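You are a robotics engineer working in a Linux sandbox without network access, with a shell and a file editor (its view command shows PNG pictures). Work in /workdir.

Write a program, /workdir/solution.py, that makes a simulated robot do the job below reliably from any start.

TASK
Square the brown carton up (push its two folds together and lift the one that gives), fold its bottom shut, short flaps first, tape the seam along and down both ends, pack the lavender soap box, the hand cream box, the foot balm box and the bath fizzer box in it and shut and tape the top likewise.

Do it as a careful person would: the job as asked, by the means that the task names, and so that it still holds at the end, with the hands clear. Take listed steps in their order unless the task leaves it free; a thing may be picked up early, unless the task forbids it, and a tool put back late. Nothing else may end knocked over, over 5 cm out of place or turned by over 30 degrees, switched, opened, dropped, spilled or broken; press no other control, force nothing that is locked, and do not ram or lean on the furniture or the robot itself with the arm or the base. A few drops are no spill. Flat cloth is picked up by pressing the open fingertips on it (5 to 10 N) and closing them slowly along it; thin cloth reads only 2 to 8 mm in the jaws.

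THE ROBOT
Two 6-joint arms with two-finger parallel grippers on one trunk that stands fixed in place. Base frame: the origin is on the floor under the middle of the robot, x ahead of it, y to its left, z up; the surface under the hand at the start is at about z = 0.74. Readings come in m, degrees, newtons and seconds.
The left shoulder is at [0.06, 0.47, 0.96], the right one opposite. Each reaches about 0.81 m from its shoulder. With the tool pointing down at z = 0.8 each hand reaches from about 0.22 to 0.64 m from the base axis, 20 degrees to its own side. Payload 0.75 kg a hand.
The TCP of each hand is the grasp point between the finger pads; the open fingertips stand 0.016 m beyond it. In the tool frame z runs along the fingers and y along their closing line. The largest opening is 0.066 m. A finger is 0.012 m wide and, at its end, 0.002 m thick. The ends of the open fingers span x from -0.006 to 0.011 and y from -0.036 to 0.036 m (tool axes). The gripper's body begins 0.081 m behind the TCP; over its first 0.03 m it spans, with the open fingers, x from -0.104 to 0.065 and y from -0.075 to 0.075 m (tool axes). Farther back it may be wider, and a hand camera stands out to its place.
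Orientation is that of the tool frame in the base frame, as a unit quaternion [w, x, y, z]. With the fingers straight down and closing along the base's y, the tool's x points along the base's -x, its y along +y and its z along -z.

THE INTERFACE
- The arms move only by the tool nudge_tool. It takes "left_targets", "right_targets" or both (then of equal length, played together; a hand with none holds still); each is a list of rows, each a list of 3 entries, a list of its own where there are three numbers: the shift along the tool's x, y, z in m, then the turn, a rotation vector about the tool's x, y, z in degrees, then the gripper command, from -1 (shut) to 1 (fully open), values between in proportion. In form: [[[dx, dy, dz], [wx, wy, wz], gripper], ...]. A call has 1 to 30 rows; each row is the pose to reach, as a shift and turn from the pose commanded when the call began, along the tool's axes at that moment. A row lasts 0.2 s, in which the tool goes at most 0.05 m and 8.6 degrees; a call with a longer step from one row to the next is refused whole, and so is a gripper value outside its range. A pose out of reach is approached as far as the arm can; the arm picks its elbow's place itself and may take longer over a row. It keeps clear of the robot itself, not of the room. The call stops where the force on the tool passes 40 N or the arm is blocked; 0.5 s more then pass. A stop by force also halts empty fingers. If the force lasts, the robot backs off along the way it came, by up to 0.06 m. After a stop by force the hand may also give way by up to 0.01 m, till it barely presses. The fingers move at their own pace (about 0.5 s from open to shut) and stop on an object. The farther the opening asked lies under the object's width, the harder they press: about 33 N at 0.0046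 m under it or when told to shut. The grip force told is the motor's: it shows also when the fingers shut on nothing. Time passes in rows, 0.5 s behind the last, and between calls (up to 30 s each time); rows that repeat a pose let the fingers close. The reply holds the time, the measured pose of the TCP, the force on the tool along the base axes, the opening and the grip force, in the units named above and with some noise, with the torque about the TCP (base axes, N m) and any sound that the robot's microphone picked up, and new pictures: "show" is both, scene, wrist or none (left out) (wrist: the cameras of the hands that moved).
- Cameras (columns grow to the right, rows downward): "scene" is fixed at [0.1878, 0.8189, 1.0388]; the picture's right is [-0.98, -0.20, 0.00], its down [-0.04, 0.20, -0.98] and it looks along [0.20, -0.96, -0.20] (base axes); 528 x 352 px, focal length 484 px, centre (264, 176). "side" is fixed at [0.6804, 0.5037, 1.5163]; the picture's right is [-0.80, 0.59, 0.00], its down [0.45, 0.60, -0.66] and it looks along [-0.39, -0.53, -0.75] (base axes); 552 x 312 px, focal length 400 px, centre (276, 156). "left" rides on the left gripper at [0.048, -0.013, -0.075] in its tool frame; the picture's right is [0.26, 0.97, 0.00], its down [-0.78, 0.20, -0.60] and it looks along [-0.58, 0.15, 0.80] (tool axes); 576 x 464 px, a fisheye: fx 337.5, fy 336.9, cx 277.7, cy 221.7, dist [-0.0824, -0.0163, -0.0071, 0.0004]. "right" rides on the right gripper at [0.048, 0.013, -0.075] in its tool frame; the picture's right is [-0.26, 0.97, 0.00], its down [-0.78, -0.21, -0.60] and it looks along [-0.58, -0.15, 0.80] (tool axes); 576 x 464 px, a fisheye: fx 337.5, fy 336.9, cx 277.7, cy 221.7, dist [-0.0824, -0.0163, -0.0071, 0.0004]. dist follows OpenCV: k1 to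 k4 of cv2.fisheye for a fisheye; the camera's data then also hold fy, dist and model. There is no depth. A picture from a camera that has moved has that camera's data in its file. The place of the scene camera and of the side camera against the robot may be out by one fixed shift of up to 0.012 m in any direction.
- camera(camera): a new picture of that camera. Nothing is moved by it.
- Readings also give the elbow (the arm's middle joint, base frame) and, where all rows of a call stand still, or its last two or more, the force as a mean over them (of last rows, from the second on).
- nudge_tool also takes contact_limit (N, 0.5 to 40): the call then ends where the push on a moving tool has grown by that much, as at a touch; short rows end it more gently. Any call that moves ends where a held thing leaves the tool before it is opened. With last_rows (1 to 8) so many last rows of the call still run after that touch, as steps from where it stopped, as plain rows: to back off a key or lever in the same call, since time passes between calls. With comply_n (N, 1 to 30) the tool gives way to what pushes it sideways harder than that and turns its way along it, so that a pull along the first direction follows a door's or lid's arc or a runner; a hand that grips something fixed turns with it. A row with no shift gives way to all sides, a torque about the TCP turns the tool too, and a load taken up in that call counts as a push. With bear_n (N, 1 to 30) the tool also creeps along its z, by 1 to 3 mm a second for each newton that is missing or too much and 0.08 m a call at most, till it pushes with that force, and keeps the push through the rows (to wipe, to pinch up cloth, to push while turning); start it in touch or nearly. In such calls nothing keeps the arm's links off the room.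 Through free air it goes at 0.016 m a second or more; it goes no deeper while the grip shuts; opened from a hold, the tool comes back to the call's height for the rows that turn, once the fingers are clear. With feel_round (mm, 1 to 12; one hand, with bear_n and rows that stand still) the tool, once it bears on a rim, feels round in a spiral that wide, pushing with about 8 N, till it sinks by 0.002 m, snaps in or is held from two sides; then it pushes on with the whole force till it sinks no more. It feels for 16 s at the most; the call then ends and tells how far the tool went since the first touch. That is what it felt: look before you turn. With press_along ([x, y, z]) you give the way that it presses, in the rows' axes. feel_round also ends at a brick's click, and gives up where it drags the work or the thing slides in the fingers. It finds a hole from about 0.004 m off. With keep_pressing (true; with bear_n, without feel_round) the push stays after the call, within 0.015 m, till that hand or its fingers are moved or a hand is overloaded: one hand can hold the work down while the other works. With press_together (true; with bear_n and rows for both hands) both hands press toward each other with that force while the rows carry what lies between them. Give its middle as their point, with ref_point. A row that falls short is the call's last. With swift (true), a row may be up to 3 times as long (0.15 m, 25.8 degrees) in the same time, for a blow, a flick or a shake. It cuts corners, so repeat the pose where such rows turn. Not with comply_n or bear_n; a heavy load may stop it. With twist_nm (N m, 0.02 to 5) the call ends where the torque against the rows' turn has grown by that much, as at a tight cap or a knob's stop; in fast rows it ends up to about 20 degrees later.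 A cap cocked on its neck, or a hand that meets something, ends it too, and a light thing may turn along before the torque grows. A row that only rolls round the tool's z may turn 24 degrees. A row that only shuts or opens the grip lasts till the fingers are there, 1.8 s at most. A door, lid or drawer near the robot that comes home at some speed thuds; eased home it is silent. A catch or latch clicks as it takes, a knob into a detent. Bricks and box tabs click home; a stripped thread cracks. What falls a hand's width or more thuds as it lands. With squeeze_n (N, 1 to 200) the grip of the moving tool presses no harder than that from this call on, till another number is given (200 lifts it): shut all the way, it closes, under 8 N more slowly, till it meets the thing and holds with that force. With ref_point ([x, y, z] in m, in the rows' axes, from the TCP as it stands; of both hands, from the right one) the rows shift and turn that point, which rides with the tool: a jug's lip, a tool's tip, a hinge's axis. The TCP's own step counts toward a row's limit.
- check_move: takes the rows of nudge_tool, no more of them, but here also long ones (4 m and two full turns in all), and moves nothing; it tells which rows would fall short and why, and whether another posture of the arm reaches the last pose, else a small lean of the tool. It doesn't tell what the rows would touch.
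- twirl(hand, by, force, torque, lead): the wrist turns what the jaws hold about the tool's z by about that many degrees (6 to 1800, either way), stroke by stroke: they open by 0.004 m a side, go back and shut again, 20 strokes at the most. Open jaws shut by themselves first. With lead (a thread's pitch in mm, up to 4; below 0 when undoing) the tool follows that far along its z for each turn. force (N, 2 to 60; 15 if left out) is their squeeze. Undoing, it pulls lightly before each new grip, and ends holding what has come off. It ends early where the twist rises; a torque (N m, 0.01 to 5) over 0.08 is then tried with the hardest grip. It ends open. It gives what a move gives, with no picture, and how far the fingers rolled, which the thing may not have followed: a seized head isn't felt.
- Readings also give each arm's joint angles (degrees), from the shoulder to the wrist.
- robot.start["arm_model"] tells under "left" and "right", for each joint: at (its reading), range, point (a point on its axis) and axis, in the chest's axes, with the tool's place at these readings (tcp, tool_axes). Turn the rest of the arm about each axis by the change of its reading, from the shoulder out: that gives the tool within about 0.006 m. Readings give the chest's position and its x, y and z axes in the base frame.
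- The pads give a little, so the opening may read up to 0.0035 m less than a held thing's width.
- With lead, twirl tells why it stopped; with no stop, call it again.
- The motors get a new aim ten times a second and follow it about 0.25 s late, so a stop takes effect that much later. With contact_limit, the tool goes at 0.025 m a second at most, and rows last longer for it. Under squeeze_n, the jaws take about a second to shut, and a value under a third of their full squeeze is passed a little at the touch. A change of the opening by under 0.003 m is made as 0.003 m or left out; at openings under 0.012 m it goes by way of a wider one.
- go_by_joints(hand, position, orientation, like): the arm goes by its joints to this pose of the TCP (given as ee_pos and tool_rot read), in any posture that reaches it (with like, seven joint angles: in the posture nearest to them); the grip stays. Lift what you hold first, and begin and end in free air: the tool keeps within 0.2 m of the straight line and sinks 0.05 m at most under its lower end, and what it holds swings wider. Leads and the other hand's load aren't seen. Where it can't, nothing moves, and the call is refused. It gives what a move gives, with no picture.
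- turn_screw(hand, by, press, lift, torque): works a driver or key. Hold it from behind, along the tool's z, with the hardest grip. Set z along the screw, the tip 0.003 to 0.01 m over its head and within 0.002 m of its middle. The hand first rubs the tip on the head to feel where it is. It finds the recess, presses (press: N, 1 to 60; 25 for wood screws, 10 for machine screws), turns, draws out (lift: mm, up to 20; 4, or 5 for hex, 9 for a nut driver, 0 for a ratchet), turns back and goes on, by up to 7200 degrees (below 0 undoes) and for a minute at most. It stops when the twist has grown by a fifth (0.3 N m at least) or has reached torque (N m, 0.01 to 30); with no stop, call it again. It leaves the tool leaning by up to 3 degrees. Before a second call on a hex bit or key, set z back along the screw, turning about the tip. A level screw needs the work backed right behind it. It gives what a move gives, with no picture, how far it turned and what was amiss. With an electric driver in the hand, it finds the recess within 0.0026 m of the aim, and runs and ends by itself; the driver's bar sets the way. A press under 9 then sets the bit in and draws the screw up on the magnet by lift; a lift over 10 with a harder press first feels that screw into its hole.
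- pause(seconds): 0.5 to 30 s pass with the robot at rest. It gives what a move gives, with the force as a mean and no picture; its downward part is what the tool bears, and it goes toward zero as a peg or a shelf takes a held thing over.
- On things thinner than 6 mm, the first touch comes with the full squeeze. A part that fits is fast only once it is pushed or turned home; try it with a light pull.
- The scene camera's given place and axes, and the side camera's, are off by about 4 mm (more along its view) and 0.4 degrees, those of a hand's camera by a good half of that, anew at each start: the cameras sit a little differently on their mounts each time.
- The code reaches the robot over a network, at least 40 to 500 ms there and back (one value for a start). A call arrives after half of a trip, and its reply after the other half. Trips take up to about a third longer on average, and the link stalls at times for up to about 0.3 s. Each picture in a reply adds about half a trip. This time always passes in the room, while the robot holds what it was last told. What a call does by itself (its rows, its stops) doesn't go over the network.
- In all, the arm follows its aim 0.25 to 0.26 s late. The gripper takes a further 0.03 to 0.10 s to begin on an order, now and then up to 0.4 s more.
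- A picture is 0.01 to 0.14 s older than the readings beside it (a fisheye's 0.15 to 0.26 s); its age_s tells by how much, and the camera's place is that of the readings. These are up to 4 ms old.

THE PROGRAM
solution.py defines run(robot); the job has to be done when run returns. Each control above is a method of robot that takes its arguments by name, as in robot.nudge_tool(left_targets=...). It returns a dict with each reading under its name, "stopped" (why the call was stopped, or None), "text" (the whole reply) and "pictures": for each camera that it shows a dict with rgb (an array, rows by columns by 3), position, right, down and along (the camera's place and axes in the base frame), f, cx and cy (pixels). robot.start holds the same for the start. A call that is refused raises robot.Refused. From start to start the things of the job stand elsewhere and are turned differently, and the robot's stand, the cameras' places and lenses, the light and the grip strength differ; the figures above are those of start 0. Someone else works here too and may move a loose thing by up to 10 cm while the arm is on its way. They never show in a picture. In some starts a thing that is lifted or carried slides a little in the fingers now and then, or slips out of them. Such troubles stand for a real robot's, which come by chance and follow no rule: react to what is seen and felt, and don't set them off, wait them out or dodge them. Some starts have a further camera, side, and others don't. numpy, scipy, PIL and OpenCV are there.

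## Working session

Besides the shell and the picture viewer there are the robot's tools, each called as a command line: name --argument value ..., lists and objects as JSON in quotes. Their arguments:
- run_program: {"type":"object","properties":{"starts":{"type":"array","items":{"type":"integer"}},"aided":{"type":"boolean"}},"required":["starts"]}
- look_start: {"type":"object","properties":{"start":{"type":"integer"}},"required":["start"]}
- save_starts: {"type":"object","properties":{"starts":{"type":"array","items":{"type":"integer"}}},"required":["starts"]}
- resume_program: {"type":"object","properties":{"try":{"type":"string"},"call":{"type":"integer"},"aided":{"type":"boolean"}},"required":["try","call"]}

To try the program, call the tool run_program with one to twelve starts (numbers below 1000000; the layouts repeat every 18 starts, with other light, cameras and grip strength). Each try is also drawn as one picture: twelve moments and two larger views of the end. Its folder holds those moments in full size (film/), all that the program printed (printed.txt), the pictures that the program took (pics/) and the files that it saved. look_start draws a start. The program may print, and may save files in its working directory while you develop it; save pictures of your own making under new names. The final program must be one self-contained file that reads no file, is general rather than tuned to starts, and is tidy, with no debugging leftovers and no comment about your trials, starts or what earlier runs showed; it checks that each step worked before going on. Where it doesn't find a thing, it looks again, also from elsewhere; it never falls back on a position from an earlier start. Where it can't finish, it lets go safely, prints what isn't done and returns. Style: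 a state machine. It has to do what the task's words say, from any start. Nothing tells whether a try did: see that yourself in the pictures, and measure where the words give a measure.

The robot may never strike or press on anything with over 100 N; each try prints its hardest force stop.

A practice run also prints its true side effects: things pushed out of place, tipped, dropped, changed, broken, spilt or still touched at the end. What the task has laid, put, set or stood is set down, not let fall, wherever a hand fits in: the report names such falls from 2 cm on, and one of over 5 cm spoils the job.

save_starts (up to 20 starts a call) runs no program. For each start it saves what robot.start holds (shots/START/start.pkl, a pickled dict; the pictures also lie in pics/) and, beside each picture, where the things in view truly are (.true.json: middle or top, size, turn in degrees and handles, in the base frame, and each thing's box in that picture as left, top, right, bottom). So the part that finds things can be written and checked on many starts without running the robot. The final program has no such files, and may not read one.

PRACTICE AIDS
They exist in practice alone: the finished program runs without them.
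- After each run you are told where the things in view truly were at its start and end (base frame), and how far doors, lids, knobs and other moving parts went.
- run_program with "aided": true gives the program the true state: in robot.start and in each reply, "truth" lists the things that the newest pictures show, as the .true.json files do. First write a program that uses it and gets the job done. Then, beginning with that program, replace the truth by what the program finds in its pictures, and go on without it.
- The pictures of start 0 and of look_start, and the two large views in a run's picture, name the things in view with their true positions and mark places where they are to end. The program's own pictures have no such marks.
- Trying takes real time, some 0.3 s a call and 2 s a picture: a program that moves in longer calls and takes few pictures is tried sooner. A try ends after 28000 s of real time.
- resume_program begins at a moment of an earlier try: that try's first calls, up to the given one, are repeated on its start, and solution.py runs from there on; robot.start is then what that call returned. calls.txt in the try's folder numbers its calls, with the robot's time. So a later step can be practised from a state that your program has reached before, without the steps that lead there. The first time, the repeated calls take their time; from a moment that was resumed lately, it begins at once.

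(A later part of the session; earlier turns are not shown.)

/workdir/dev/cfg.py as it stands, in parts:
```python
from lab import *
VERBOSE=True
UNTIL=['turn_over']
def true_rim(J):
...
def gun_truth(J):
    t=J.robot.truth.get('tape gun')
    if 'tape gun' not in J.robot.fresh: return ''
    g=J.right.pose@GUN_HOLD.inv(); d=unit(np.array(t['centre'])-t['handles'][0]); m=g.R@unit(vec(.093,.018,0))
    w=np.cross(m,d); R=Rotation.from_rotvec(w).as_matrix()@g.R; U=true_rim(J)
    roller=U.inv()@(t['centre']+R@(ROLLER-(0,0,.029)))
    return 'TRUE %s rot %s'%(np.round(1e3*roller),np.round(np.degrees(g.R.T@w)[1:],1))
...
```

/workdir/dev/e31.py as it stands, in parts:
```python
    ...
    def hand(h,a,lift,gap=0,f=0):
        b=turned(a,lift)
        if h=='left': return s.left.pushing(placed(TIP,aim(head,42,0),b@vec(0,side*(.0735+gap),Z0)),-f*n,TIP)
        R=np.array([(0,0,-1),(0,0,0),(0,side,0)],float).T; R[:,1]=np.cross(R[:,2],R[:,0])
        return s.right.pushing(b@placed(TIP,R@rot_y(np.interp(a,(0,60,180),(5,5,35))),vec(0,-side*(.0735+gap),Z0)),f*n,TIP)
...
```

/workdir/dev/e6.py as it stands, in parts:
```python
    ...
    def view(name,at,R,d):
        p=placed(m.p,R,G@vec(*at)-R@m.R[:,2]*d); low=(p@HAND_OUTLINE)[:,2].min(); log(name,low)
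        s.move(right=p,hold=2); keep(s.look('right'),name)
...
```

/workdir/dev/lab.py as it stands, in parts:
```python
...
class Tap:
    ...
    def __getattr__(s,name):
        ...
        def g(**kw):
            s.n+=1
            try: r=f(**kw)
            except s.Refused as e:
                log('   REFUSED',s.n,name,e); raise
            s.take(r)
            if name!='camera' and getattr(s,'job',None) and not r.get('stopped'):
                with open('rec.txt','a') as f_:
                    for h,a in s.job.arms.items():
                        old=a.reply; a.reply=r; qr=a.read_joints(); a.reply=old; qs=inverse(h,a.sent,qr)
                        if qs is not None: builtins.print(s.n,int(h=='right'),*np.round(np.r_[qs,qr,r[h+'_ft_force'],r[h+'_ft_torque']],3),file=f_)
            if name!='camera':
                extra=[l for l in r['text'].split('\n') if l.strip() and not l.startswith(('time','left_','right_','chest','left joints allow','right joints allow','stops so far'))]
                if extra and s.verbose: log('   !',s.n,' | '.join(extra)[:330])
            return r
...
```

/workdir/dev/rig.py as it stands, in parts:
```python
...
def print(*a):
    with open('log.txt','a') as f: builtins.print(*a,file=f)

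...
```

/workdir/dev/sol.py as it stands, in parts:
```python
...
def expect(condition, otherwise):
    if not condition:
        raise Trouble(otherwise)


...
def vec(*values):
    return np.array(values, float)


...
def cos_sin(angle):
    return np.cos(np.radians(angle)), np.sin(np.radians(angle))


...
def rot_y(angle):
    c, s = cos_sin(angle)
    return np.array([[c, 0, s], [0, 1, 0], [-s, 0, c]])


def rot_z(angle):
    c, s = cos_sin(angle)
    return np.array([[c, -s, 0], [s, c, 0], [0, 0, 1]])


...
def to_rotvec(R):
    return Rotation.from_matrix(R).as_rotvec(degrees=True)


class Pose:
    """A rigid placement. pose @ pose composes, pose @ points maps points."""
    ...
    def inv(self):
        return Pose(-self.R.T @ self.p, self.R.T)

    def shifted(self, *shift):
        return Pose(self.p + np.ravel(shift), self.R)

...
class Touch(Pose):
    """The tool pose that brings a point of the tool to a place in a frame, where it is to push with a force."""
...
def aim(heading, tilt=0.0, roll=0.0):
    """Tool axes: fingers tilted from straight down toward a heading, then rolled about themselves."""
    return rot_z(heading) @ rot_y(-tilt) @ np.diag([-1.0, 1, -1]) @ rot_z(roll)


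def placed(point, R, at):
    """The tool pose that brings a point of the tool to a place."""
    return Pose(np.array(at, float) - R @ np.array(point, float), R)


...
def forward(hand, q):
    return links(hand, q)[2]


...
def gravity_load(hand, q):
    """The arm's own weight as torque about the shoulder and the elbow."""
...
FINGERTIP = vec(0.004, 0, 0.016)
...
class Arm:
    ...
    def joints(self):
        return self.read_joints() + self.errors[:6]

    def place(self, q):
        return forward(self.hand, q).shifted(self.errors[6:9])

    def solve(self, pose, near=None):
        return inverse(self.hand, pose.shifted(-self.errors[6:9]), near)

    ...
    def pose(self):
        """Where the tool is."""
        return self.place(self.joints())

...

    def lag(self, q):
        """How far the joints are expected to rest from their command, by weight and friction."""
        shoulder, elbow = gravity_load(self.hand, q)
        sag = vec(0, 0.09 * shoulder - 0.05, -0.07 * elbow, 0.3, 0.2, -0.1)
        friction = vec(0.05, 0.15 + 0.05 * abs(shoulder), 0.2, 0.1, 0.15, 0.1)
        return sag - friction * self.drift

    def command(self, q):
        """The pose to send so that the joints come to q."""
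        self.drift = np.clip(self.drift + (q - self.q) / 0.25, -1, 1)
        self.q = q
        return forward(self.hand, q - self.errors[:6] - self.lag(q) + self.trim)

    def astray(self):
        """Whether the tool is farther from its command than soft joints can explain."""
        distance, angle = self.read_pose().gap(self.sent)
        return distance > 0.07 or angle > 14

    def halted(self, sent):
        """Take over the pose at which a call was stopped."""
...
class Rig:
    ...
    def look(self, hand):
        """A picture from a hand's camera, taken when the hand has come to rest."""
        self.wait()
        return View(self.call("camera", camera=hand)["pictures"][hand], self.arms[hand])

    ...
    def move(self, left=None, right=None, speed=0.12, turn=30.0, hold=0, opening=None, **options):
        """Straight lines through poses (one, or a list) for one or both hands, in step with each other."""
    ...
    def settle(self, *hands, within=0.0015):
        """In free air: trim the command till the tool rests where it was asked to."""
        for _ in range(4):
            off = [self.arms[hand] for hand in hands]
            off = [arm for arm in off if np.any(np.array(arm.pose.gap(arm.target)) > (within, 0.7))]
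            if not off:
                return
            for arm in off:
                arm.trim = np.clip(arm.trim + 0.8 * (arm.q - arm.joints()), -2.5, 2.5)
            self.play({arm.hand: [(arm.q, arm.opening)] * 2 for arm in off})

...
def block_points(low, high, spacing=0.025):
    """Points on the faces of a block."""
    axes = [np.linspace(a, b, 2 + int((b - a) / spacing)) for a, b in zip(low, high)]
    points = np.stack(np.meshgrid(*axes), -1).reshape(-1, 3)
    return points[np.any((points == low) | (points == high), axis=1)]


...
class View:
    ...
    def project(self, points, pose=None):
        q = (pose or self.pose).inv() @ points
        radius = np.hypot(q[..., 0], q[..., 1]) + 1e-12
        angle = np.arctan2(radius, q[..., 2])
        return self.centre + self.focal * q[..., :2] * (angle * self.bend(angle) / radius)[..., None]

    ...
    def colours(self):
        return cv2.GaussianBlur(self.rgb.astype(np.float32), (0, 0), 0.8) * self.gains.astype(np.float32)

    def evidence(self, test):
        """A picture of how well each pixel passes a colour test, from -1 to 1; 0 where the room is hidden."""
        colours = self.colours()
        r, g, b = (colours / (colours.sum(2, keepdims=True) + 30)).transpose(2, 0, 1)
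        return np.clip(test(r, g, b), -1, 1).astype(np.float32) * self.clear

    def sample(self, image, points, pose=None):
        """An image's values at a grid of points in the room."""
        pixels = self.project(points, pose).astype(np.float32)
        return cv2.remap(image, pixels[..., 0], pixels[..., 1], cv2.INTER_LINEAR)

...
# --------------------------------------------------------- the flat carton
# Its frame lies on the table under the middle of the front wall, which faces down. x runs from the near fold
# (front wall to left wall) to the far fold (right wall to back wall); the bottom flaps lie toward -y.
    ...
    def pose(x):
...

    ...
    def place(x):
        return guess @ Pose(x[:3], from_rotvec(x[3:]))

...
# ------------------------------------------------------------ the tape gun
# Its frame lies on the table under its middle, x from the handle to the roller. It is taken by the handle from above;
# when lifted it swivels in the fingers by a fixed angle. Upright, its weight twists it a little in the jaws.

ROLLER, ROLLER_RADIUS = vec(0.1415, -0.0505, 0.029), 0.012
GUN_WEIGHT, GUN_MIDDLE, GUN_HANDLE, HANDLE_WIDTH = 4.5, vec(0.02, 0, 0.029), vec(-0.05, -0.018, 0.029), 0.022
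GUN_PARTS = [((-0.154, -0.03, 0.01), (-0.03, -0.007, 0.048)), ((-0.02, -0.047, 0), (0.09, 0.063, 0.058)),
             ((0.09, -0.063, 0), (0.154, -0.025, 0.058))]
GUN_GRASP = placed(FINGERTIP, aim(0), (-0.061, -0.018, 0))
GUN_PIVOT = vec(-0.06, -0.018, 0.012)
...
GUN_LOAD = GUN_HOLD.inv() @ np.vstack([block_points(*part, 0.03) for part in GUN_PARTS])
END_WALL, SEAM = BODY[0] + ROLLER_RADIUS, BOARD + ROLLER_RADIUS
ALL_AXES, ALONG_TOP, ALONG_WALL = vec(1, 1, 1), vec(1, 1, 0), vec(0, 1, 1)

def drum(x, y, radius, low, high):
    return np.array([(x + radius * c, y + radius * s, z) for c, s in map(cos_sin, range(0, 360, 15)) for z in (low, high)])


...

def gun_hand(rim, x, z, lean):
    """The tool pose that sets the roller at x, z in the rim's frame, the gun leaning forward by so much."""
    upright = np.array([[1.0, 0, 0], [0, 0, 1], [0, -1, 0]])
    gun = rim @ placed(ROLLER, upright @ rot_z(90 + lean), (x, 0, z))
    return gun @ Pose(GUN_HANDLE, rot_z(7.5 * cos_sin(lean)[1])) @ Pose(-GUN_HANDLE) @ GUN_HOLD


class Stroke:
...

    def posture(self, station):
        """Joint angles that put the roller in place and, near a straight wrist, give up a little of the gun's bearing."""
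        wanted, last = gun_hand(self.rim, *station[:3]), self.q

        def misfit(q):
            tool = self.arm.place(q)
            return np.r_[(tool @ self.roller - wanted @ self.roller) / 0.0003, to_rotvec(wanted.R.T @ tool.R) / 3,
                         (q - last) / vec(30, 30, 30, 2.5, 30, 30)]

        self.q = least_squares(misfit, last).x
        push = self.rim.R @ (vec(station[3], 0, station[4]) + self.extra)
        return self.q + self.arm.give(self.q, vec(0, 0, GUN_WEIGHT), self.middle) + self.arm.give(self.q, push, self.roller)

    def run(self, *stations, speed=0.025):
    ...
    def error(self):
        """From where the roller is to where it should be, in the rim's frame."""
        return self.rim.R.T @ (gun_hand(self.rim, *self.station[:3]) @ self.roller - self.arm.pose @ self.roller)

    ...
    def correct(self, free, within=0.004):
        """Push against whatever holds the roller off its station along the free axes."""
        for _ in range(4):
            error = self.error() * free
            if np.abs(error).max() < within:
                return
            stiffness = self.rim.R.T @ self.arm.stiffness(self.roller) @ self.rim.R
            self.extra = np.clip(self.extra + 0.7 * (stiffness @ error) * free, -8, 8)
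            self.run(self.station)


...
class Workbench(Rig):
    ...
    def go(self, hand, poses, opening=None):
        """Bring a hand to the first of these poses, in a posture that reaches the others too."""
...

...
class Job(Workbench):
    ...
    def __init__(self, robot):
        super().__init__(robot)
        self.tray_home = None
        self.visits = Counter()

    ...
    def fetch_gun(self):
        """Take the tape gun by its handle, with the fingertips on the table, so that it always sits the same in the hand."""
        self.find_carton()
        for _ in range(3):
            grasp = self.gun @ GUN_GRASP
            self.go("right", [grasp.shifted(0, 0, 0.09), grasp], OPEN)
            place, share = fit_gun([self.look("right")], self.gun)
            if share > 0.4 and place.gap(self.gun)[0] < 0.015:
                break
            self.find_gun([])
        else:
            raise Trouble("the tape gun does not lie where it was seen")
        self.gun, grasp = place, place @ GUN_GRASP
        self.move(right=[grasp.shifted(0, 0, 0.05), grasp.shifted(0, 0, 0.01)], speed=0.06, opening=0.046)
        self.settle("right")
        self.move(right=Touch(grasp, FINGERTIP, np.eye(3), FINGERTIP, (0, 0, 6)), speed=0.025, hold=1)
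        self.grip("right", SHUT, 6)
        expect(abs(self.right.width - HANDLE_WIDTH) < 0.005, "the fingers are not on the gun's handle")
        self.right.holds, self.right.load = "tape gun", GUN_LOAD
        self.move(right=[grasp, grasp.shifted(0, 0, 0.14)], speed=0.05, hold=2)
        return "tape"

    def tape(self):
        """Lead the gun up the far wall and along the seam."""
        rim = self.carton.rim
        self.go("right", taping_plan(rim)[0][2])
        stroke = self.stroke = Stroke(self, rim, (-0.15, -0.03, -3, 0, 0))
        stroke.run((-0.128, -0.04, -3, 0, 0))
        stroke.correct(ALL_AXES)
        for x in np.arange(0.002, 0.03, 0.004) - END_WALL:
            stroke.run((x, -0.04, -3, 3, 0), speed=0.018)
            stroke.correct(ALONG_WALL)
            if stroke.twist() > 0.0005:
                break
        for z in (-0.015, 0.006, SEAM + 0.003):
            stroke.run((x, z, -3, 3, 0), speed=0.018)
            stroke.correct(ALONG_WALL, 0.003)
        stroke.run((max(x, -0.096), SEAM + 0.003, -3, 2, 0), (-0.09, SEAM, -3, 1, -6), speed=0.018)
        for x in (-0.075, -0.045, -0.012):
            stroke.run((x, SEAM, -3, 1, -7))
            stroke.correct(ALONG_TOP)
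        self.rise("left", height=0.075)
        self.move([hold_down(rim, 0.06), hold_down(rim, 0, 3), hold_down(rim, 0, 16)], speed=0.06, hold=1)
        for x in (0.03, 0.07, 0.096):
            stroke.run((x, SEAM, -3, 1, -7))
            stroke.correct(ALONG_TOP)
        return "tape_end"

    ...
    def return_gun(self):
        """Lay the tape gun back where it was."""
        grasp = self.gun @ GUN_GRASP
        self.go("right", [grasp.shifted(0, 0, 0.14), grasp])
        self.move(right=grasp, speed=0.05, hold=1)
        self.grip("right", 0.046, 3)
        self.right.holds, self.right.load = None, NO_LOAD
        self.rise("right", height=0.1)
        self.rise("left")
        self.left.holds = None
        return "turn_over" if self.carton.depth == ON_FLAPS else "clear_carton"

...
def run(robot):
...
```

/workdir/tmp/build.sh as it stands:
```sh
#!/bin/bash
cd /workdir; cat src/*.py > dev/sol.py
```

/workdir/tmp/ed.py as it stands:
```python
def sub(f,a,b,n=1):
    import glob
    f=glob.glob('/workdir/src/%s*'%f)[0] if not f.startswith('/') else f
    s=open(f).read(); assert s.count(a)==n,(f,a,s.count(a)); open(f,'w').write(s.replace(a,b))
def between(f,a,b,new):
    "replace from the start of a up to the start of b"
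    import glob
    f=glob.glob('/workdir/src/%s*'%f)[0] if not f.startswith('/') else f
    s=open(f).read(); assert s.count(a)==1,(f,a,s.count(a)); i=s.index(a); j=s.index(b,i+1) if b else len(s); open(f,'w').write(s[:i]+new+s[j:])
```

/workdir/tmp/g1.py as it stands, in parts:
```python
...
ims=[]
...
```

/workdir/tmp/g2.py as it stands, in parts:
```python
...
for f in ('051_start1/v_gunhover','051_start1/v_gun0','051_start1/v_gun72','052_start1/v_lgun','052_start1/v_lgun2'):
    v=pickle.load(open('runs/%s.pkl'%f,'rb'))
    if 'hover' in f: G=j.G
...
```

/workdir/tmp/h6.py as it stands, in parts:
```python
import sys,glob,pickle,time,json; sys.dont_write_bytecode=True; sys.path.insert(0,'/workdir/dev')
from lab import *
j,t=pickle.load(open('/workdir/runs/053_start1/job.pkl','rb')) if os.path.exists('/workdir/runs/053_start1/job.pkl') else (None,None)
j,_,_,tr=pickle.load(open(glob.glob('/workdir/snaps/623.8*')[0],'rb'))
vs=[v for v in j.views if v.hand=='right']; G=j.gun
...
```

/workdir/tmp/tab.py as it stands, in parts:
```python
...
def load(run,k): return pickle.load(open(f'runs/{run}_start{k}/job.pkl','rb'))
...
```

```bash
cd /workdir; cat src/30_camera.py
```

```text
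# ----------------------------------------------------------------- cameras

MAT_COLOUR = vec(105, 130, 118)
FINGER_CORNERS = np.array([(-0.003, 0, 0.016), (0.009, 0, 0.016), (0.009, 0.003, 0.016), (-0.003, 0.003, 0.016),
                           (-0.024, 0.001, -0.05), (0.032, 0.003, -0.045), (0.032, 0.025, -0.045), (-0.024, 0.025, -0.05),
                           (0.02, 0.025, -0.07), (-0.017, 0.025, -0.075), (-0.017, 0.005, -0.075)])


def camera_pose(picture):
    axes = np.array([picture["right"], picture["down"], picture["along"]]).T
    return Pose(picture["position"], Rotation.from_matrix(axes).as_matrix())


def true_camera(hand, joints, mount, errors):
    """A hand camera's place, from the joints as read and the arm's errors."""
    tool = forward(hand, joints + errors[:6]).shifted(errors[6:9])
    return tool @ Pose(mount.p + errors[9:12], from_rotvec(errors[12:15]) @ mount.R)


class View:
    """A picture from a hand's fisheye camera, with the place it was taken from."""

    def __init__(self, picture, arm):
        self.focal, self.centre = vec(picture["f"], picture["fy"]), vec(picture["cx"], picture["cy"])
        self.dist = np.array(picture["dist"], float)
        self.hand, self.joints, self.mount = arm.hand, arm.read_joints(), arm.read_pose().inv() @ camera_pose(picture)
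        self.pose = true_camera(arm.hand, self.joints, self.mount, arm.errors)
        self.rgb = np.asarray(picture["rgb"])
        self.clear = self.unobstructed(arm.width)
        self.gains = arm.gains = self.white_balance(arm.gains)

    def bend(self, angle):
        t = np.minimum(angle, 1.25) ** 2
        k = self.dist
        return 1 + t * (k[0] + t * (k[1] + t * (k[2] + t * k[3])))

    def project(self, points, pose=None):
        q = (pose or self.pose).inv() @ points
        radius = np.hypot(q[..., 0], q[..., 1]) + 1e-12
        angle = np.arctan2(radius, q[..., 2])
        return self.centre + self.focal * q[..., :2] * (angle * self.bend(angle) / radius)[..., None]

    def unobstructed(self, opening):
        """1 where the picture shows the room, 0 on the fingers and outside the lens's circle."""
        mask = np.zeros(self.rgb.shape[:2], np.uint8)
        cv2.circle(mask, tuple(int(v) for v in self.centre), 305, 1, -1)
        for side in (-1, 1):
            corners = (FINGER_CORNERS + (0, opening / 2, 0)) * (1, side, 1)
            hull = cv2.convexHull(self.project(corners, self.mount).astype(np.int32))
            cv2.fillConvexPoly(mask, hull, 0)
            cv2.polylines(mask, [hull], True, 0, 26)
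        mask[:2] = mask[-2:] = mask[:, :2] = mask[:, -2:] = 0
        return mask

    def white_balance(self, gains):
        """Gains that give the green table top its usual colour; the given ones where too little of it shows."""
        pixels = cv2.blur(self.rgb, (3, 3))[::3, ::3][self.clear[::3, ::3] > 0].astype(float)
        (r, g, b), total = pixels.T, pixels.sum(1) + 30
        green = (np.abs((g - r) / total - 0.08) < 0.05) & (np.abs((g - b) / total - 0.02) < 0.05) & (total > 170)
        return MAT_COLOUR / np.median(pixels[green], axis=0) if green.sum() > 1500 else gains

    def colours(self):
        return cv2.GaussianBlur(self.rgb.astype(np.float32), (0, 0), 0.8) * self.gains.astype(np.float32)

    def evidence(self, test):
        """A picture of how well each pixel passes a colour test, from -1 to 1; 0 where the room is hidden."""
        colours = self.colours()
        r, g, b = (colours / (colours.sum(2, keepdims=True) + 30)).transpose(2, 0, 1)
        return np.clip(test(r, g, b), -1, 1).astype(np.float32) * self.clear

    def sample(self, image, points, pose=None):
        """An image's values at a grid of points in the room."""
        pixels = self.project(points, pose).astype(np.float32)
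        return cv2.remap(image, pixels[..., 0], pixels[..., 1], cv2.INTER_LINEAR)

    def shows(self, pixels):
        return map_coordinates(self.clear, [pixels[..., 1], pixels[..., 0]], order=0) > 0


def is_mat(r, g, b):
    return np.minimum(g - r - 0.032, 0.16 - (g - r)) / 0.03


def is_surely_mat(r, g, b):
    return np.minimum(is_mat(r, g, b), (g - b + 0.005) / 0.015)


def is_not_mat(r, g, b):
    return -is_mat(r, g, b)


def is_card(r, g, b):
    return np.minimum((2 * r - g - b - 0.05) / 0.13, (g - b - 0.02) / 0.04)


def is_red(r, g, b):
    return np.minimum((r - 2 * g + b - 0.08) / 0.1, (r - b - 0.06) / 0.06)


def is_grey(r, g, b):
    return np.minimum(is_not_mat(r, g, b), np.minimum(0.05 - (r - b), r + g + b - 0.88) / 0.03)


# ---------------------------------------------------------------- outlines

def plan_grid(frame, reach, step, height):
    """Points of a level square grid in a frame; rows follow y, columns x."""
    axis = np.arange(-round(reach / step), round(reach / step) + 1) * step
    x, y = np.meshgrid(axis, axis)
    return frame @ np.stack([x, y, np.full_like(x, height)], -1)


def match_plan(evidence, grid, parts, yaws):
    """Where on the table convex parts, seen from above, best fit evidence laid out on a grid. Returns (place, score)."""
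    step = grid[0, 1, 0] - grid[0, 0, 0]
    half = int(np.linalg.norm(np.vstack(parts)[:, :2], axis=1).max() / step) + 6
    best = (None, -np.inf)
    for yaw in yaws:
        inside = np.zeros((2 * half + 1,) * 2, np.uint8)
        for part in parts:
            corners = 8 * (half + (part @ rot_z(yaw).T)[:, :2] / step)
            cv2.fillConvexPoly(inside, cv2.convexHull(np.round(corners).astype(np.int32)), 1, shift=3)
        band = np.ones((9, 9), np.uint8)
        kernel = 2.0 * inside - 0.5 * cv2.erode(inside, band) - cv2.dilate(inside, band)
        score = cv2.filter2D(evidence, -1, kernel / np.abs(kernel).sum(), borderType=cv2.BORDER_CONSTANT)
        if score.max() > best[1]:
            best = (on_table(*grid[np.unravel_index(score.argmax(), score.shape)][:2], yaw), score.max())
    return best


def find_edges(view, image, pixels, normal, span, least, colours=None):
    """The strongest fall of an image along each normal, within span pixels, and which of them are clear edges.

    With colours given, an edge is put where they change fastest within that fall."""
    steps = np.arange(-span - 2, span + 2.01, 0.5)
    lines = pixels[:, None] + steps[None, :, None] * normal[:, None]
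    if len(pixels) == 0:
        return pixels, np.zeros(0, bool)
    values, seen = cv2.remap(image, lines.astype(np.float32), None, cv2.INTER_LINEAR), view.shows(lines)
    reach = 2 if colours is None else 6
    fall = (values[:, 6 - reach:len(steps) - 6 - reach] - values[:, 6 + reach:len(steps) - 6 + reach])
    fall *= seen[:, :-12] & seen[:, 12:]
    sharpness = fall
    if colours is not None:
        tints = cv2.remap(colours, lines.astype(np.float32), None, cv2.INTER_LINEAR)
        sharpness = np.linalg.norm(tints[:, 4:-8] - tints[:, 8:-4], axis=2) * np.clip(fall / least - 0.5, 0, 1)
    best = (sharpness * (1 - 0.3 * np.abs(steps[6:-6]) / span)).argmax(1)
    inner, rows = np.clip(best, 1, fall.shape[1] - 2), np.arange(len(pixels))
    a, b, c = (sharpness[rows, inner + k] for k in (-1, 0, 1))
    offset = steps[inner + 6] + 0.5 * np.clip(0.5 * (a - c) / np.minimum(a - 2 * b + c, -1e-6), -1, 1)
    return pixels + offset[:, None] * normal, (best == inner) & (fall[rows, inner] > least)


def outline(view, parts):
    """Points on the outline of convex parts in a view, as weights of their corners, with their pixels and normals."""
    corners = np.vstack(parts)
    ahead = unit(corners.mean(0) - view.pose.p)
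    across = unit(np.cross(view.pose.R[:, 1], ahead))
    local = (corners - view.pose.p) @ np.array([across, np.cross(ahead, across), ahead]).T
    flat = local[:, :2] / np.maximum(local[:, 2:], 0.005)
    firsts = np.cumsum([0] + [len(part) for part in parts])
    hulls = [a + cv2.convexHull(flat[a:b].astype(np.float32), returnPoints=False).ravel() for a, b in zip(firsts, firsts[1:])]
    sides = [(hull, np.roll(hull, -1), unit((flat[np.roll(hull, -1)] - flat[hull])[:, ::-1] * (1, -1) + 1e-12)) for hull in hulls]
    ends, shares = [], []
    for i, j, outward in (side for hull in sides for side in zip(*hull)):
        count = int(np.linalg.norm(corners[j] - corners[i]) / 0.006 + 0.7)
        t = (np.arange(count)[:, None] + 0.5) / max(count, 1)
        between = local[i] + t * (local[j] - local[i])
        beside = between[:, :2] / np.maximum(between[:, 2:], 0.005) + 0.008 * outward
        free = np.all([((beside[:, None] - flat[a]) * n).sum(2).max(1) > 0 for a, _, n in sides], axis=0)
        ends += [(i, j)] * free.sum()
        shares += list(t[free])
    first, last = np.eye(len(corners))[np.reshape(ends, (-1, 2)).astype(int).T]
    weights = first + np.reshape(shares, (-1, 1)) * (last - first)
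    pixels = view.project(weights @ corners)
    normal = unit(view.project((weights + 0.01 * (last - first)) @ corners) - pixels)[:, ::-1] * (1, -1)
    seen = view.shows(pixels)
    return weights[seen], pixels[seen], normal[seen]


def fit_outline(views, test, model, spread, crisp=True, spans=(22, 14, 9, 5, 4, 3)):
    """Fit model(x), a list of convex parts, to the edges of a colour. x starts at 0 and is expected within `spread`.

    Returns x, the share of the outline in view that lies on an edge, and the number of its points in view."""
    images, x = [(view.evidence(test), view.colours() if crisp else None) for view in views], np.zeros(len(spread))

    def misfit(x):
        corners = np.vstack(model(x * spread))
        return np.concatenate([((view.project(weights @ corners) - found) * normal).sum(1)
                               for view, weights, found, normal in edges] + [x])

    for span in spans:
        edges, count = [], 0
        for view, (image, colours) in zip(views, images):
            weights, pixels, normal = outline(view, model(x * spread))
            found, used = find_edges(view, image, pixels, normal, span, 0.45, colours)
            edges.append((view, weights[used], found[used], normal[used]))
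            count += len(pixels)
        x = least_squares(misfit, x, loss="cauchy", f_scale=span / 4, max_nfev=10).x
    fits = (np.abs(misfit(x)[:-len(x)]) < 2).sum()
    return x * spread, fits / max(count, 1), count
```

```bash
cd /workdir; cut -c1-170 runs/058_start1/log.txt | grep -v '^   !' | head -40; python3 tmp/mont.py tmp/a.png 3 1 runs/058_start1/v_302.png runs/058_start1/v_326.png runs/059_start1/v_lifted.png
```

```text
resumed fetch_gun 275
grasp -0.045 0.021 gauge [-0.003 -0.007 -0.   ] [0.47, -0.43, 0.769] 0.0
#290 gripped tilt 0 yaw 0.0 centre [-46.  18.  -8.] handle [47. -1. -8.] swivel -0.0 w 21.8 f 22
#293 lifted tilt 36 yaw -1.0 centre [-48.  18.  21.] handle [ 30.   0. -32.] swivel 34.3 w 21.8 f 22
#296 4s tilt 36 yaw -1.0 centre [-47.  18.  21.] handle [ 29.   0. -33.] swivel 34.6 w 21.8 f 22
#299 soft tilt 36 yaw -1.0 centre [-47.  18.  22.] handle [ 29.   0. -31.] swivel 34.8 w 22.0 f 12
#302 hard tilt 36 yaw -1.0 centre [-47.  18.  21.] handle [ 29.   0. -32.] swivel 34.9 w 21.8 f 22
grasp -0.055 0.021 gauge [-0.007 -0.007 -0.   ] [0.469, -0.431, 0.769] -1.0
#314 gripped tilt 0 yaw -1.0 centre [-55.  17.  -9.] handle [39. -1. -9.] swivel -0.3 w 21.8 f 22
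#317 lifted tilt 36 yaw -2.0 centre [-53.  18.  29.] handle [ 24.  -0. -24.] swivel 35.0 w 21.8 f 22
#320 4s tilt 36 yaw -2.0 centre [-53.  17.  29.] handle [ 23.  -0. -25.] swivel 35.2 w 21.8 f 22
#323 soft tilt 36 yaw -2.0 centre [-53.  17.  29.] handle [ 24.   0. -24.] swivel 34.7 w 21.8 f 14
#326 hard tilt 36 yaw -2.0 centre [-53.  17.  29.] handle [ 24.   0. -25.] swivel 34.8 w 21.8 f 21
grasp -0.062 0.021 gauge [-0.003 -0.008 -0.   ] [0.468, -0.433, 0.769] -2.0
#344 gripped tilt 0 yaw -2.0 centre [-63.  17.  -8.] handle [31. -0. -9.] swivel 0.3 w 21.8 f 22
#347 lifted tilt 37 yaw -3.0 centre [-60.  17.  33.] handle [ 16.  -0. -22.] swivel 35.4 w 21.8 f 22
#350 4s tilt 36 yaw -3.0 centre [-60.  17.  33.] handle [ 16.  -0. -22.] swivel 35.7 w 21.8 f 22
#353 soft tilt 37 yaw -3.0 centre [-60.  17.  33.] handle [ 16.  -0. -22.] swivel 35.5 w 21.8 f 14
#356 hard tilt 36 yaw -3.0 centre [-60.  17.  33.] handle [ 16.  -1. -22.] swivel 35.7 w 21.8 f 22
grasp -0.049 0.029 gauge [-0.003 -0.007 -0.   ] [0.468, -0.436, 0.769] -3.0
#374 gripped tilt 0 yaw -3.0 centre [-50.  19.  -1.] handle [43. -1. -1.] swivel -0.3 w 21.8 f 22
#377 lifted tilt 41 yaw -4.0 centre [-46.  17.  36.] handle [ 26.   0. -24.] swivel 40.1 w 21.8 f 22
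#380 4s tilt 41 yaw -4.0 centre [-46.  18.  36.] handle [ 26.   0. -24.] swivel 39.4 w 21.8 f 22
#383 soft tilt 41 yaw -4.0 centre [-46.  18.  35.] handle [ 26.  -0. -24.] swivel 39.6 w 22.0 f 13
#386 hard tilt 41 yaw -4.0 centre [-46.  18.  36.] handle [ 26.   1. -25.] swivel 40.0 w 21.8 f 22
```

View /workdir/tmp/a.png

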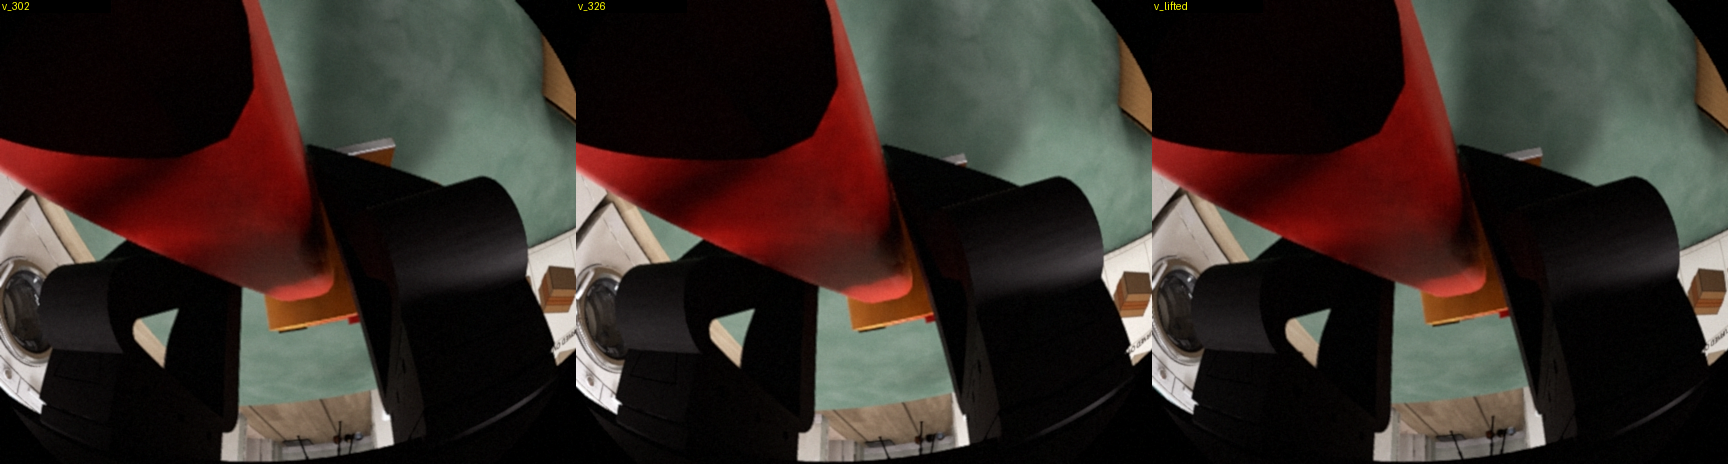

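```bash
cd /workdir; cat > tmp/h7.py <<'E'
import sys,glob,pickle; sys.dont_write_bytecode=True; sys.path.insert(0,'/workdir/dev')
from lab import *
f=[f for f in glob.glob('/workdir/snaps/623.8*')][0]; J=pickle.load(open(f,'rb'))[0]; arm=J.right
print(np.round(arm.errors,4))
def hold(depth,x=-.058):
    grasp=placed(FINGERTIP,aim(0),(x,-.018,depth)); pivot=grasp@(0.003,0,0.006)
    return Pose(pivot,rot_y(-(32+600*depth)))@Pose(-pivot)@grasp
def is_tape(r,g,b): return np.minimum((r-b-0.25)/0.1,(g-b-.05)/.05)
ims=[]
for fn,x,d in (('058_start1/v_302',-.046,.005),('058_start1/v_326',-.055,.004),('058_start1/v_356',-.063,.005),('058_start1/v_386',-.05,.012),('059_start1/v_lifted',-.061,.005)):
    v=pickle.load(open('runs/%s.pkl'%fn,'rb'))
    if isinstance(v,tuple): v=v[0]
    tool=arm.place(v.joints+arm.errors[:6])
    print(fn,'centre',np.round(1e3*(hold(d,x).inv()@vec(0,0,.029))),'roller',np.round(1e3*(hold(d,x).inv()@ROLLER)))
    im=v.rgb.copy()
    ev=v.colours(); r,g,b=(ev/(ev.sum(2,keepdims=True)+30)).transpose(2,0,1); e=np.clip(is_tape(r,g,b),-1,1)
    for dd,c in ((0,(0,0,255)),(d,(255,255,0)),(.012,(255,0,255))):
        P=v.project(tool@hold(dd).inv()@np.array([(.035+.054*np.cos(a),.008+.054*np.sin(a),.055) for a in np.linspace(0,6.28,200)]))
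        for p in P: im[int(np.clip(p[1],0,463)),int(np.clip(p[0],0,575))]=c
    ims.append(np.vstack([cv2.resize(a[270:370,230:400],None,fx=2.2,fy=2.2,interpolation=cv2.INTER_NEAREST) for a in (im,np.repeat((127*(e+1)).astype(np.uint8)[...,None],3,2),255*np.repeat(v.clear[...,None],3,2))]))
Image.fromarray(np.hstack(ims)).save('tmp/a.png')
E
python3 tmp/h7.py
```

```text
[ 0.642 -0.054  0.176 -4.191 -3.836 -2.8   -0.017 -0.     0.001  0.003  0.    -0.004 -0.279 -0.122 -0.007]
058_start1/v_302 centre [-42.  18.  20.] roller [-158.  -32.  102.]
058_start1/v_326 centre [-50.  18.  24.] roller [-167.  -32.  104.]
058_start1/v_356 centre [-56.  18.  30.] roller [-172.  -32.  111.]
058_start1/v_386 centre [-39.  18.  32.] roller [-149.  -32.  121.]
059_start1/v_lifted centre [-54.  18.  29.] roller [-170.  -32.  110.]
```

View /workdir/tmp/a.png

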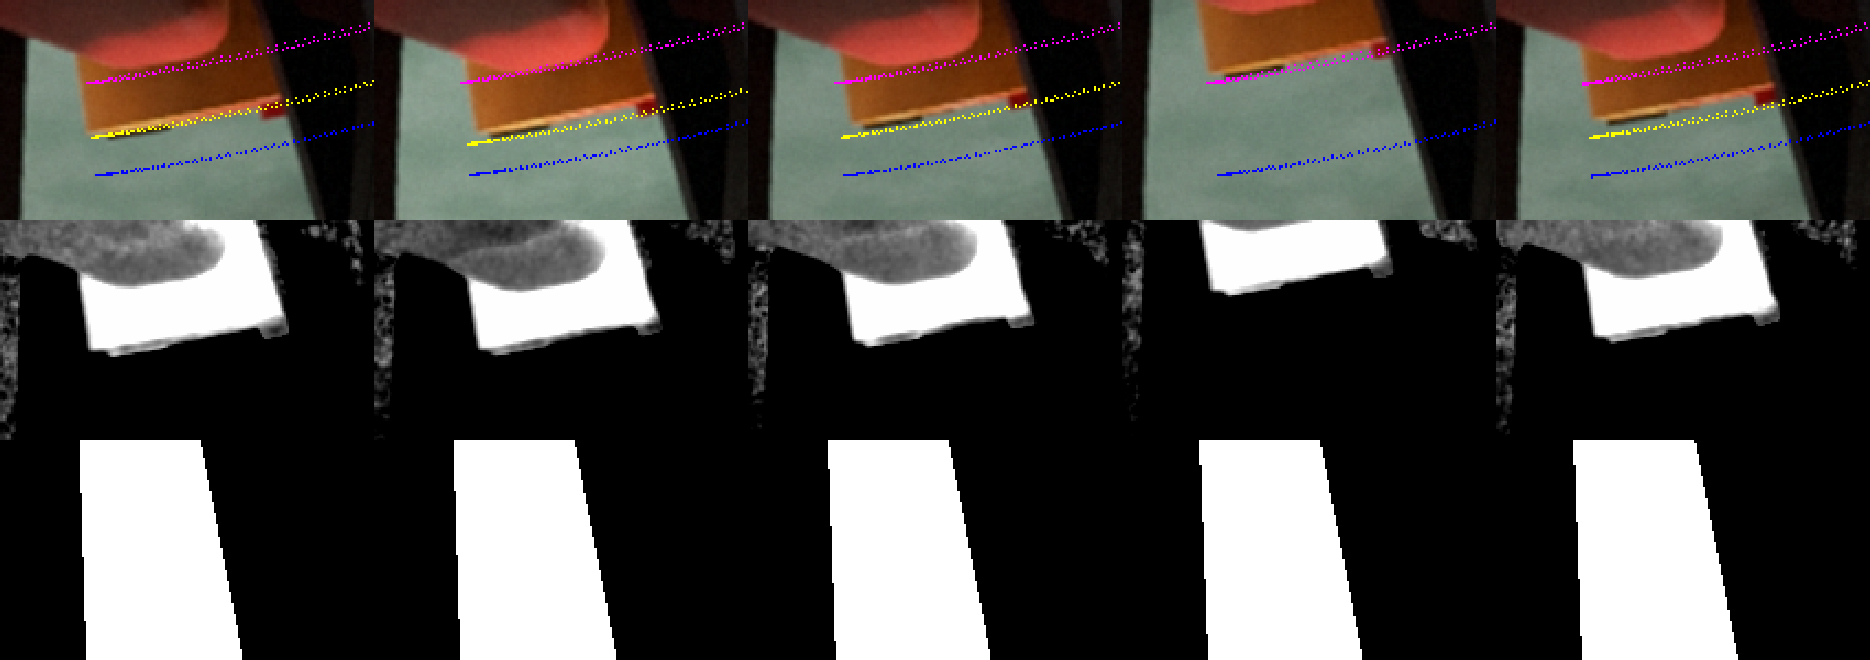

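```bash
cd /workdir/tmp; cat > e.py <<'E'
from ed import *
between('20','    def lag(self, q):','    def astray','''    def lag(self, q):
        """How far the joints are expected to rest from their command, by weight and friction."""
        shoulder, elbow = gravity_load(self.hand, q)
        sag = vec(0, 0.14 * shoulder - 0.5, 0.1 * elbow - 0.3, 0.1, 0.1, 0)
        friction = vec(0.08, 0.2 + 0.08 * abs(shoulder), 0.28, 0.25, 0.2, 0.2)
        return sag - friction * self.drift

    def turn(self, change):
        """Note which way the joints go. A trim made for friction does not outlast a reversal."""
        drift = np.clip(self.drift + change / 0.3, -1, 1)
        self.trim, self.drift = self.trim * np.exp(-0.7 * np.abs(drift - self.drift)), drift

    def command(self, q):
        """The pose to send so that the joints come to q."""
        self.turn(q - self.q)
        self.q = q
        return forward(self.hand, q - self.errors[:6] - self.lag(q) + self.trim)

''')
sub('20','''                arm.trim = np.clip(arm.trim + 0.8 * (arm.q - arm.joints()), -2.5, 2.5)
''','''                change, trim = arm.q - arm.joints(), arm.trim
                arm.turn(change * (np.abs(change) > 0.1))
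                arm.trim = np.clip(trim + 0.8 * change, -2.5, 2.5)
''')
sub('30','''def is_grey(''','''def is_tape(r, g, b):
    return np.minimum((r - b - 0.25) / 0.1, (g - b - 0.05) / 0.05)


def is_grey(''')
between('65','# Its frame lies','ROLLER, ROLLER_RADIUS','''# Its frame lies on the table under its middle, x from the handle to the roller. It is taken by the handle from above;
# when lifted it swivels in the fingers till the handle's end meets the hand. Upright, its weight twists it a little.

''')
between('65','GUN_GRASP =','END_WALL, SEAM','')
between('65','def drum(','def drum(x, y, radius, low, high):\n'[:3]+' fit_gun','''def gun_grasp(height):
    """The tool's pose in the gun's frame, with the fingertips so high over the table."""
    return placed(FINGERTIP, aim(0), (-0.058, -0.018, height))


def gun_hold(height):
    """The tool's pose in the frame of the gun once that has swivelled."""
    pivot = vec(0.003, 0, 0.008)
    return gun_grasp(height) @ Pose(pivot, rot_y(-32 - 600 * height)) @ Pose(-pivot)


def drum(x, y, radius, low, high):
    return np.array([(x + radius * c, y + radius * s, z) for c, s in map(cos_sin, range(0, 360, 15)) for z in (low, high)])


GUN_GRASP, GUN_HOLD = gun_grasp(0.003), gun_hold(0.004)
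GUN_LOAD = GUN_HOLD.inv() @ np.vstack([block_points(*part, 0.03) for part in GUN_PARTS])
GUN_SHAPE = [np.array([(x, -0.018 + sy * y, 0.0295 + sz * z) for x in (-0.1535, -0.033)
                       for y, z in ((0.011, 0.0125), (0.007, 0.0165)) for sy in (-1, 1) for sz in (-1, 1)]),
             drum(0.035, 0.008, 0.054, 0.005, 0.055), drum(0.14, -0.052, ROLLER_RADIUS, 0.005, 0.053)]


''')
between('65','def gun_hand(','    def posture','''def measure_hold(view, tool):
    """How the gun sits in the hand, from the rim of its roll, which shows between the fingers; None if it does not."""
    tape = view.evidence(is_tape)
    band = np.array([[(-0.015, y, 0.055 + z) for y in np.linspace(-0.022, -0.006, 9)] for z in np.linspace(-0.002, 0.002, 8)])

    def contrast(hold):
        values = view.sample(tape, tool @ hold.inv() @ band)
        return values[:4].mean() - values[4:].mean()

    hold = max(map(gun_hold, np.arange(-0.004, 0.016, 0.0004)), key=contrast)
    return hold if contrast(hold) > 0.8 else None


def gun_hand(rim, x, z, lean, hold=GUN_HOLD):
    """The tool pose that sets the roller at x, z in the rim's frame, the gun leaning forward by so much."""
    upright = np.array([[1.0, 0, 0], [0, 0, 1], [0, -1, 0]])
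    gun = rim @ placed(ROLLER, upright @ rot_z(90 + lean), (x, 0, z))
    return gun @ Pose(GUN_HANDLE, rot_z(7.5 * cos_sin(lean)[1])) @ Pose(-GUN_HANDLE) @ hold


class Stroke:
    """Leads the gun's roller along the seam through stations (x, z, lean, push along x, push along z)."""

    def __init__(self, rig, rim, hold, station):
        self.rig, self.arm, self.rim, self.hold = rig, rig.right, rim, hold
        self.roller, self.middle = hold.inv() @ ROLLER, hold.inv() @ GUN_MIDDLE
        self.station, self.extra = np.array(station, float), np.zeros(3)
        self.q = self.arm.solve(gun_hand(rim, *station[:3]), self.arm.q)
        self.heard, self.width = "", self.arm.width

''')
sub('65','wanted, last = gun_hand(self.rim, *station[:3]), self.q','wanted, last = gun_hand(self.rim, *station[:3], self.hold), self.q')
sub('65','return self.rim.R.T @ (gun_hand(self.rim, *self.station[:3]) @ self.roller - self.arm.pose @ self.roller)',
 'return self.rim.R.T @ (gun_hand(self.rim, *self.station[:3], self.hold) @ self.roller - self.arm.pose @ self.roller)')
sub('65','* free, -8, 8)','* free, -10, 10)')
sub('80','''"""Take the tape gun by its handle, with the fingertips on the table, so that it always sits the same in the hand."""''','''"""Take the tape gun by its handle."""''')
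sub('80','''        self.move(right=Touch(grasp, FINGERTIP, np.eye(3), FINGERTIP, (0, 0, 6)), speed=0.025, hold=1)
''','''        self.move(right=grasp, speed=0.025, hold=1)
        self.settle("right", within=0.002)
''')
sub('80','''        self.move(right=[grasp, grasp.shifted(0, 0, 0.14)], speed=0.05, hold=2)''','''        self.move(right=grasp.shifted(0, 0, 0.15), speed=0.05, hold=2)''')
sub('80','''        stroke = self.stroke = Stroke(self, rim, (-0.15, -0.03, -3, 0, 0))
''','''        hold = measure_hold(self.look("right"), self.right.pose)
        expect(hold, "the tape gun has slipped")
        stroke = self.stroke = Stroke(self, rim, hold, (-0.15, -0.03, -3, 0, 0))
''')
between('80','        for z in (-0.015, 0.006','        for x in (-0.075','''        for z in (-0.015, 0.008):
            stroke.run((x, z, -3, 3, 0), speed=0.018)
            stroke.correct(ALONG_WALL, 0.003)
        stroke.run((-0.103, SEAM + 0.003, -3, 1, 0), speed=0.018)
        stroke.correct(ALONG_WALL, 0.003)
        stroke.run((-0.098, SEAM + 0.002, -3, 1, 0), (-0.092, SEAM, -3, 1, -6), speed=0.018)
''')
sub('80','grasp.shifted(0, 0, 0.14), grasp]','grasp.shifted(0, 0, 0.15), grasp]')
sub('80','self.tray_home = None','self.tray_home = self.stroke = None')
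sub('/workdir/dev/lab.py',"np.r_[qs,qr,r[h+'_ft_force'],r[h+'_ft_torque']]","np.r_[qs,qr,r[h+'_ft_force'],r[h+'_ft_torque'],a.drift,a.trim,a.q-a.errors[:6],name=='pause']")
sub('/workdir/dev/cfg.py','g=J.right.pose@GUN_HOLD.inv()','g=J.right.pose@(J.stroke.hold if getattr(J,"stroke",None) else GUN_HOLD).inv()')
sub('/workdir/dev/cfg.py',"UNTIL=['turn_over']","UNTIL=['fold_short_flaps']")
sub('/workdir/dev/cfg.py',"VERBOSE=True","VERBOSE=True")
E
python3 e.py; cd ..; bash tmp/build.sh; cat > tmp/h7.py <<'E'
import sys,glob,pickle; sys.dont_write_bytecode=True; sys.path.insert(0,'/workdir/dev')
from lab import *
f=[f for f in glob.glob('/workdir/snaps/623.8*')][0]; J=pickle.load(open(f,'rb'))[0]; arm=J.right
for fn,u in (('058_start1/v_302',-10.8),('058_start1/v_326',-6.8),('058_start1/v_356',-6),('058_start1/v_386',15.4),('059_start1/v_lifted',0)):
    v=pickle.load(open('runs/%s.pkl'%fn,'rb'))
    if isinstance(v,tuple): v=v[0]
    h=measure_hold(v,arm.place(v.joints+arm.errors[:6])); r=1e3*(h.inv()@ROLLER)
    print(fn,np.round(r),'u %.1f true %.1f'%(r[0]*.574+r[2]*.819,u),to_rotvec(h.R.T@aim(0)))
E
python3 tmp/h7.py; cat src/62_boxes.py
```

```text
058_start1/v_302 [-168.  -32.  110.] u -6.0 true -10.8 [ 0.   35.36  0.  ]
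058_start1/v_326 [-167.  -32.  111.] u -4.7 true -6.8 [ 0.  35.6  0. ]
058_start1/v_356 [-166.  -32.  113.] u -2.3 true -6.0 [ 0.   36.08  0.  ]
058_start1/v_386 [-154.  -32.  129.] u 17.4 true 15.4 [ 0.   39.92  0.  ]
059_start1/v_lifted [-165.  -32.  114.] u -1.0 true 0.0 [ 0.   36.32  0.  ]


# --------------------------------------------------------------- the boxes
# A box's frame lies in the middle of its underside, x along its length. It is gripped across its width.
# seat: x, y and yaw in the carton; lean: about its length, away from a near wall; rake: of the hand toward its end.

def is_pink(r, g, b):
    return np.minimum(np.minimum(r - g, r - b) - 0.05, b - g + 0.005) / 0.03


def is_purple(r, g, b):
    return np.minimum(np.minimum(r - g - 0.01, b - g - 0.02), b - r + 0.015) / 0.02


def is_green(r, g, b):
    return np.minimum(g - r - 0.09, g - b - 0.04) / 0.03


def is_yellow(r, g, b):
    return np.minimum(g - b - 0.15, r - g + 0.02) / 0.04


Box = namedtuple("Box", "size tint seat lean rake depth")
BOXES = {"hand cream box": Box(vec(0.115, 0.036, 0.034), is_pink, (0, -0.044, 0), 17, 10, 0.012),
         "lavender soap box": Box(vec(0.082, 0.054, 0.03), is_purple, (-0.056, 0.02, 90), -21, 7, 0.015),
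         "foot balm box": Box(vec(0.072, 0.044, 0.028), is_green, (0.056, 0.021, 90), 21, 7, 0.015),
         "bath fizzer box": Box(vec(0.052, 0.052, 0.05), is_yellow, (0.0025, 0.021, 90), 0, 7, 0.016)}


def box_grasp(box):
    return placed(FINGERTIP, aim(0) @ rot_y(-box.rake), (0, 0, box.size[2] - box.depth))


def box_opening(box):
    return min(OPEN, box.size[1] + 0.024)


def picking_plans(place, box):
    """The ways to come down on a box."""
    grasps = [moved(place, 0, 0, turn) @ box_grasp(box) for turn in range(0, 360, 90 if box.size[0] == box.size[1] else 180)]
    return [[("left", hand_points(box_opening(box)), [grasp.shifted(0, 0, 0.08), grasp])] for grasp in grasps]


def box_seat(rim, box):
    """The tool pose that sets a box's lower edge down just over the carton's floor."""
    x, y, yaw = box.seat
    edge = vec(0, np.sign(box.lean) * box.size[1] / 2, 0)
    return rim @ placed(edge, rot_z(yaw) @ rot_x(-box.lean), vec(x, y, FLOOR + 0.003) + rot_z(yaw) @ edge) @ box_grasp(box)


def box_block(box):
    return box.size * (-0.5, -0.5, 0), box.size * (0.5, 0.5, 1)


def spot_box(views, box, near, reach, table):
    """The place within reach where most of a box's colour shows, and how much of it."""
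    grid = plan_grid(on_table(*near[:2], 0), reach, 0.005, 0.7 * box.size[2])
    tinted = sum(view.sample(np.maximum(view.evidence(box.tint), 0), grid) for view in views)
    seen = sum(view.sample(view.clear, grid).astype(float) for view in views)
    in_front = grid[..., 0] < np.interp(grid[..., 1], table.ys, table.far) - 0.02
    amount = cv2.GaussianBlur(in_front * tinted / np.maximum(seen, min(2, len(views))), (0, 0), 3)
    return grid[np.unravel_index(amount.argmax(), amount.shape)], amount.max()


def match_top(views, box, near, reach, turns):
    """The place near a given one where a box's top best fits the edges and colours in the views, and a score up to 1."""
    length, width = np.round(500 * box.size[:2]).astype(int)
    grid = plan_grid(near, reach + 0.001 * np.hypot(length, width) + 0.006, 0.001, box.size[2])
    plans = [np.dstack([np.sqrt(view.sample(view.colours(), grid)), view.sample(view.clear, grid)]) for view in views]
    tint = np.mean([view.sample(np.maximum(view.evidence(box.tint), 0), grid) for view in views], axis=0)
    middle, span, best = len(grid) // 2, int(1000 * reach), (None, -1)

    def turned(image):
        return cv2.warpAffine(image, cv2.getRotationMatrix2D((middle, middle), turn, 1), image.shape[:2])

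    def window(image, size, dx=0, dy=0):
        return cv2.blur(image, size)[middle + dy - span:middle + dy + span + 1, middle + dx - span:middle + dx + span + 1]

    for turn in turns:
        sides = np.zeros((2, 4, 2 * span + 1, 2 * span + 1))
        for plan in map(turned, plans):
            seen = cv2.erode((plan[..., 3] > 0.99).astype(np.float32), np.ones((3, 3)))
            for k, (dx, dy, size, run) in enumerate(((1, 0, (1, 2 * width - 5), length), (0, 1, (2 * length - 5, 1), width))):
                step = cv2.blur(cv2.Sobel(plan[..., :3], -1, dx, dy), (1 + 8 * dy, 1 + 8 * dx))
                edge = np.tanh(np.linalg.norm(step, axis=2) / 9) * seen
                for row, image in zip(sides, (edge, seen)):
                    row[2 * k:2 * k + 2] += [window(image, size, s * run * dx, s * run * dy) for s in (-1, 1)]
        score = np.sqrt((sides[0] + 0.03) / (sides[1] + 0.15)).mean(0) ** 2
        score *= 0.5 + 0.5 * np.tanh(window(turned(tint), (2 * length + 1, 2 * width + 1)) / 0.15)
        if score.max() > best[1]:
            row, column = np.unravel_index(score.argmax(), score.shape)
            best = near @ Pose(R=rot_z(turn)) @ Pose((0.001 * (column - span), 0.001 * (row - span), 0)), score.max()
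    return best


def find_box(views, box, near, reach, table):
    """A box's place on the tray or the table and a score, or (None, 0) where its colour doesn't show."""
    spot, amount = spot_box(views, box, near, reach, table)
    if amount < 0.05:
        return None, 0
    rough = match_top(views, box, Pose((*spot[:2], TABLE + TRAY_FLOOR)), 0.025 + 0.4 * box.size[0], range(-90, 90, 5))[0]
    return match_top(views, box, rough, 0.005, range(-4, 5))


def packing_plan(rim):
    return [("left", hand_points(OPEN), [box_seat(rim, box).shifted(0, 0, 0.12), box_seat(rim, box)]) for box in BOXES.values()]
```

```bash
cd /workdir; cat solution.py
```

```text
import sys
sys.dont_write_bytecode=True
sys.path.insert(0,'/workdir/dev')
from g1 import run
```

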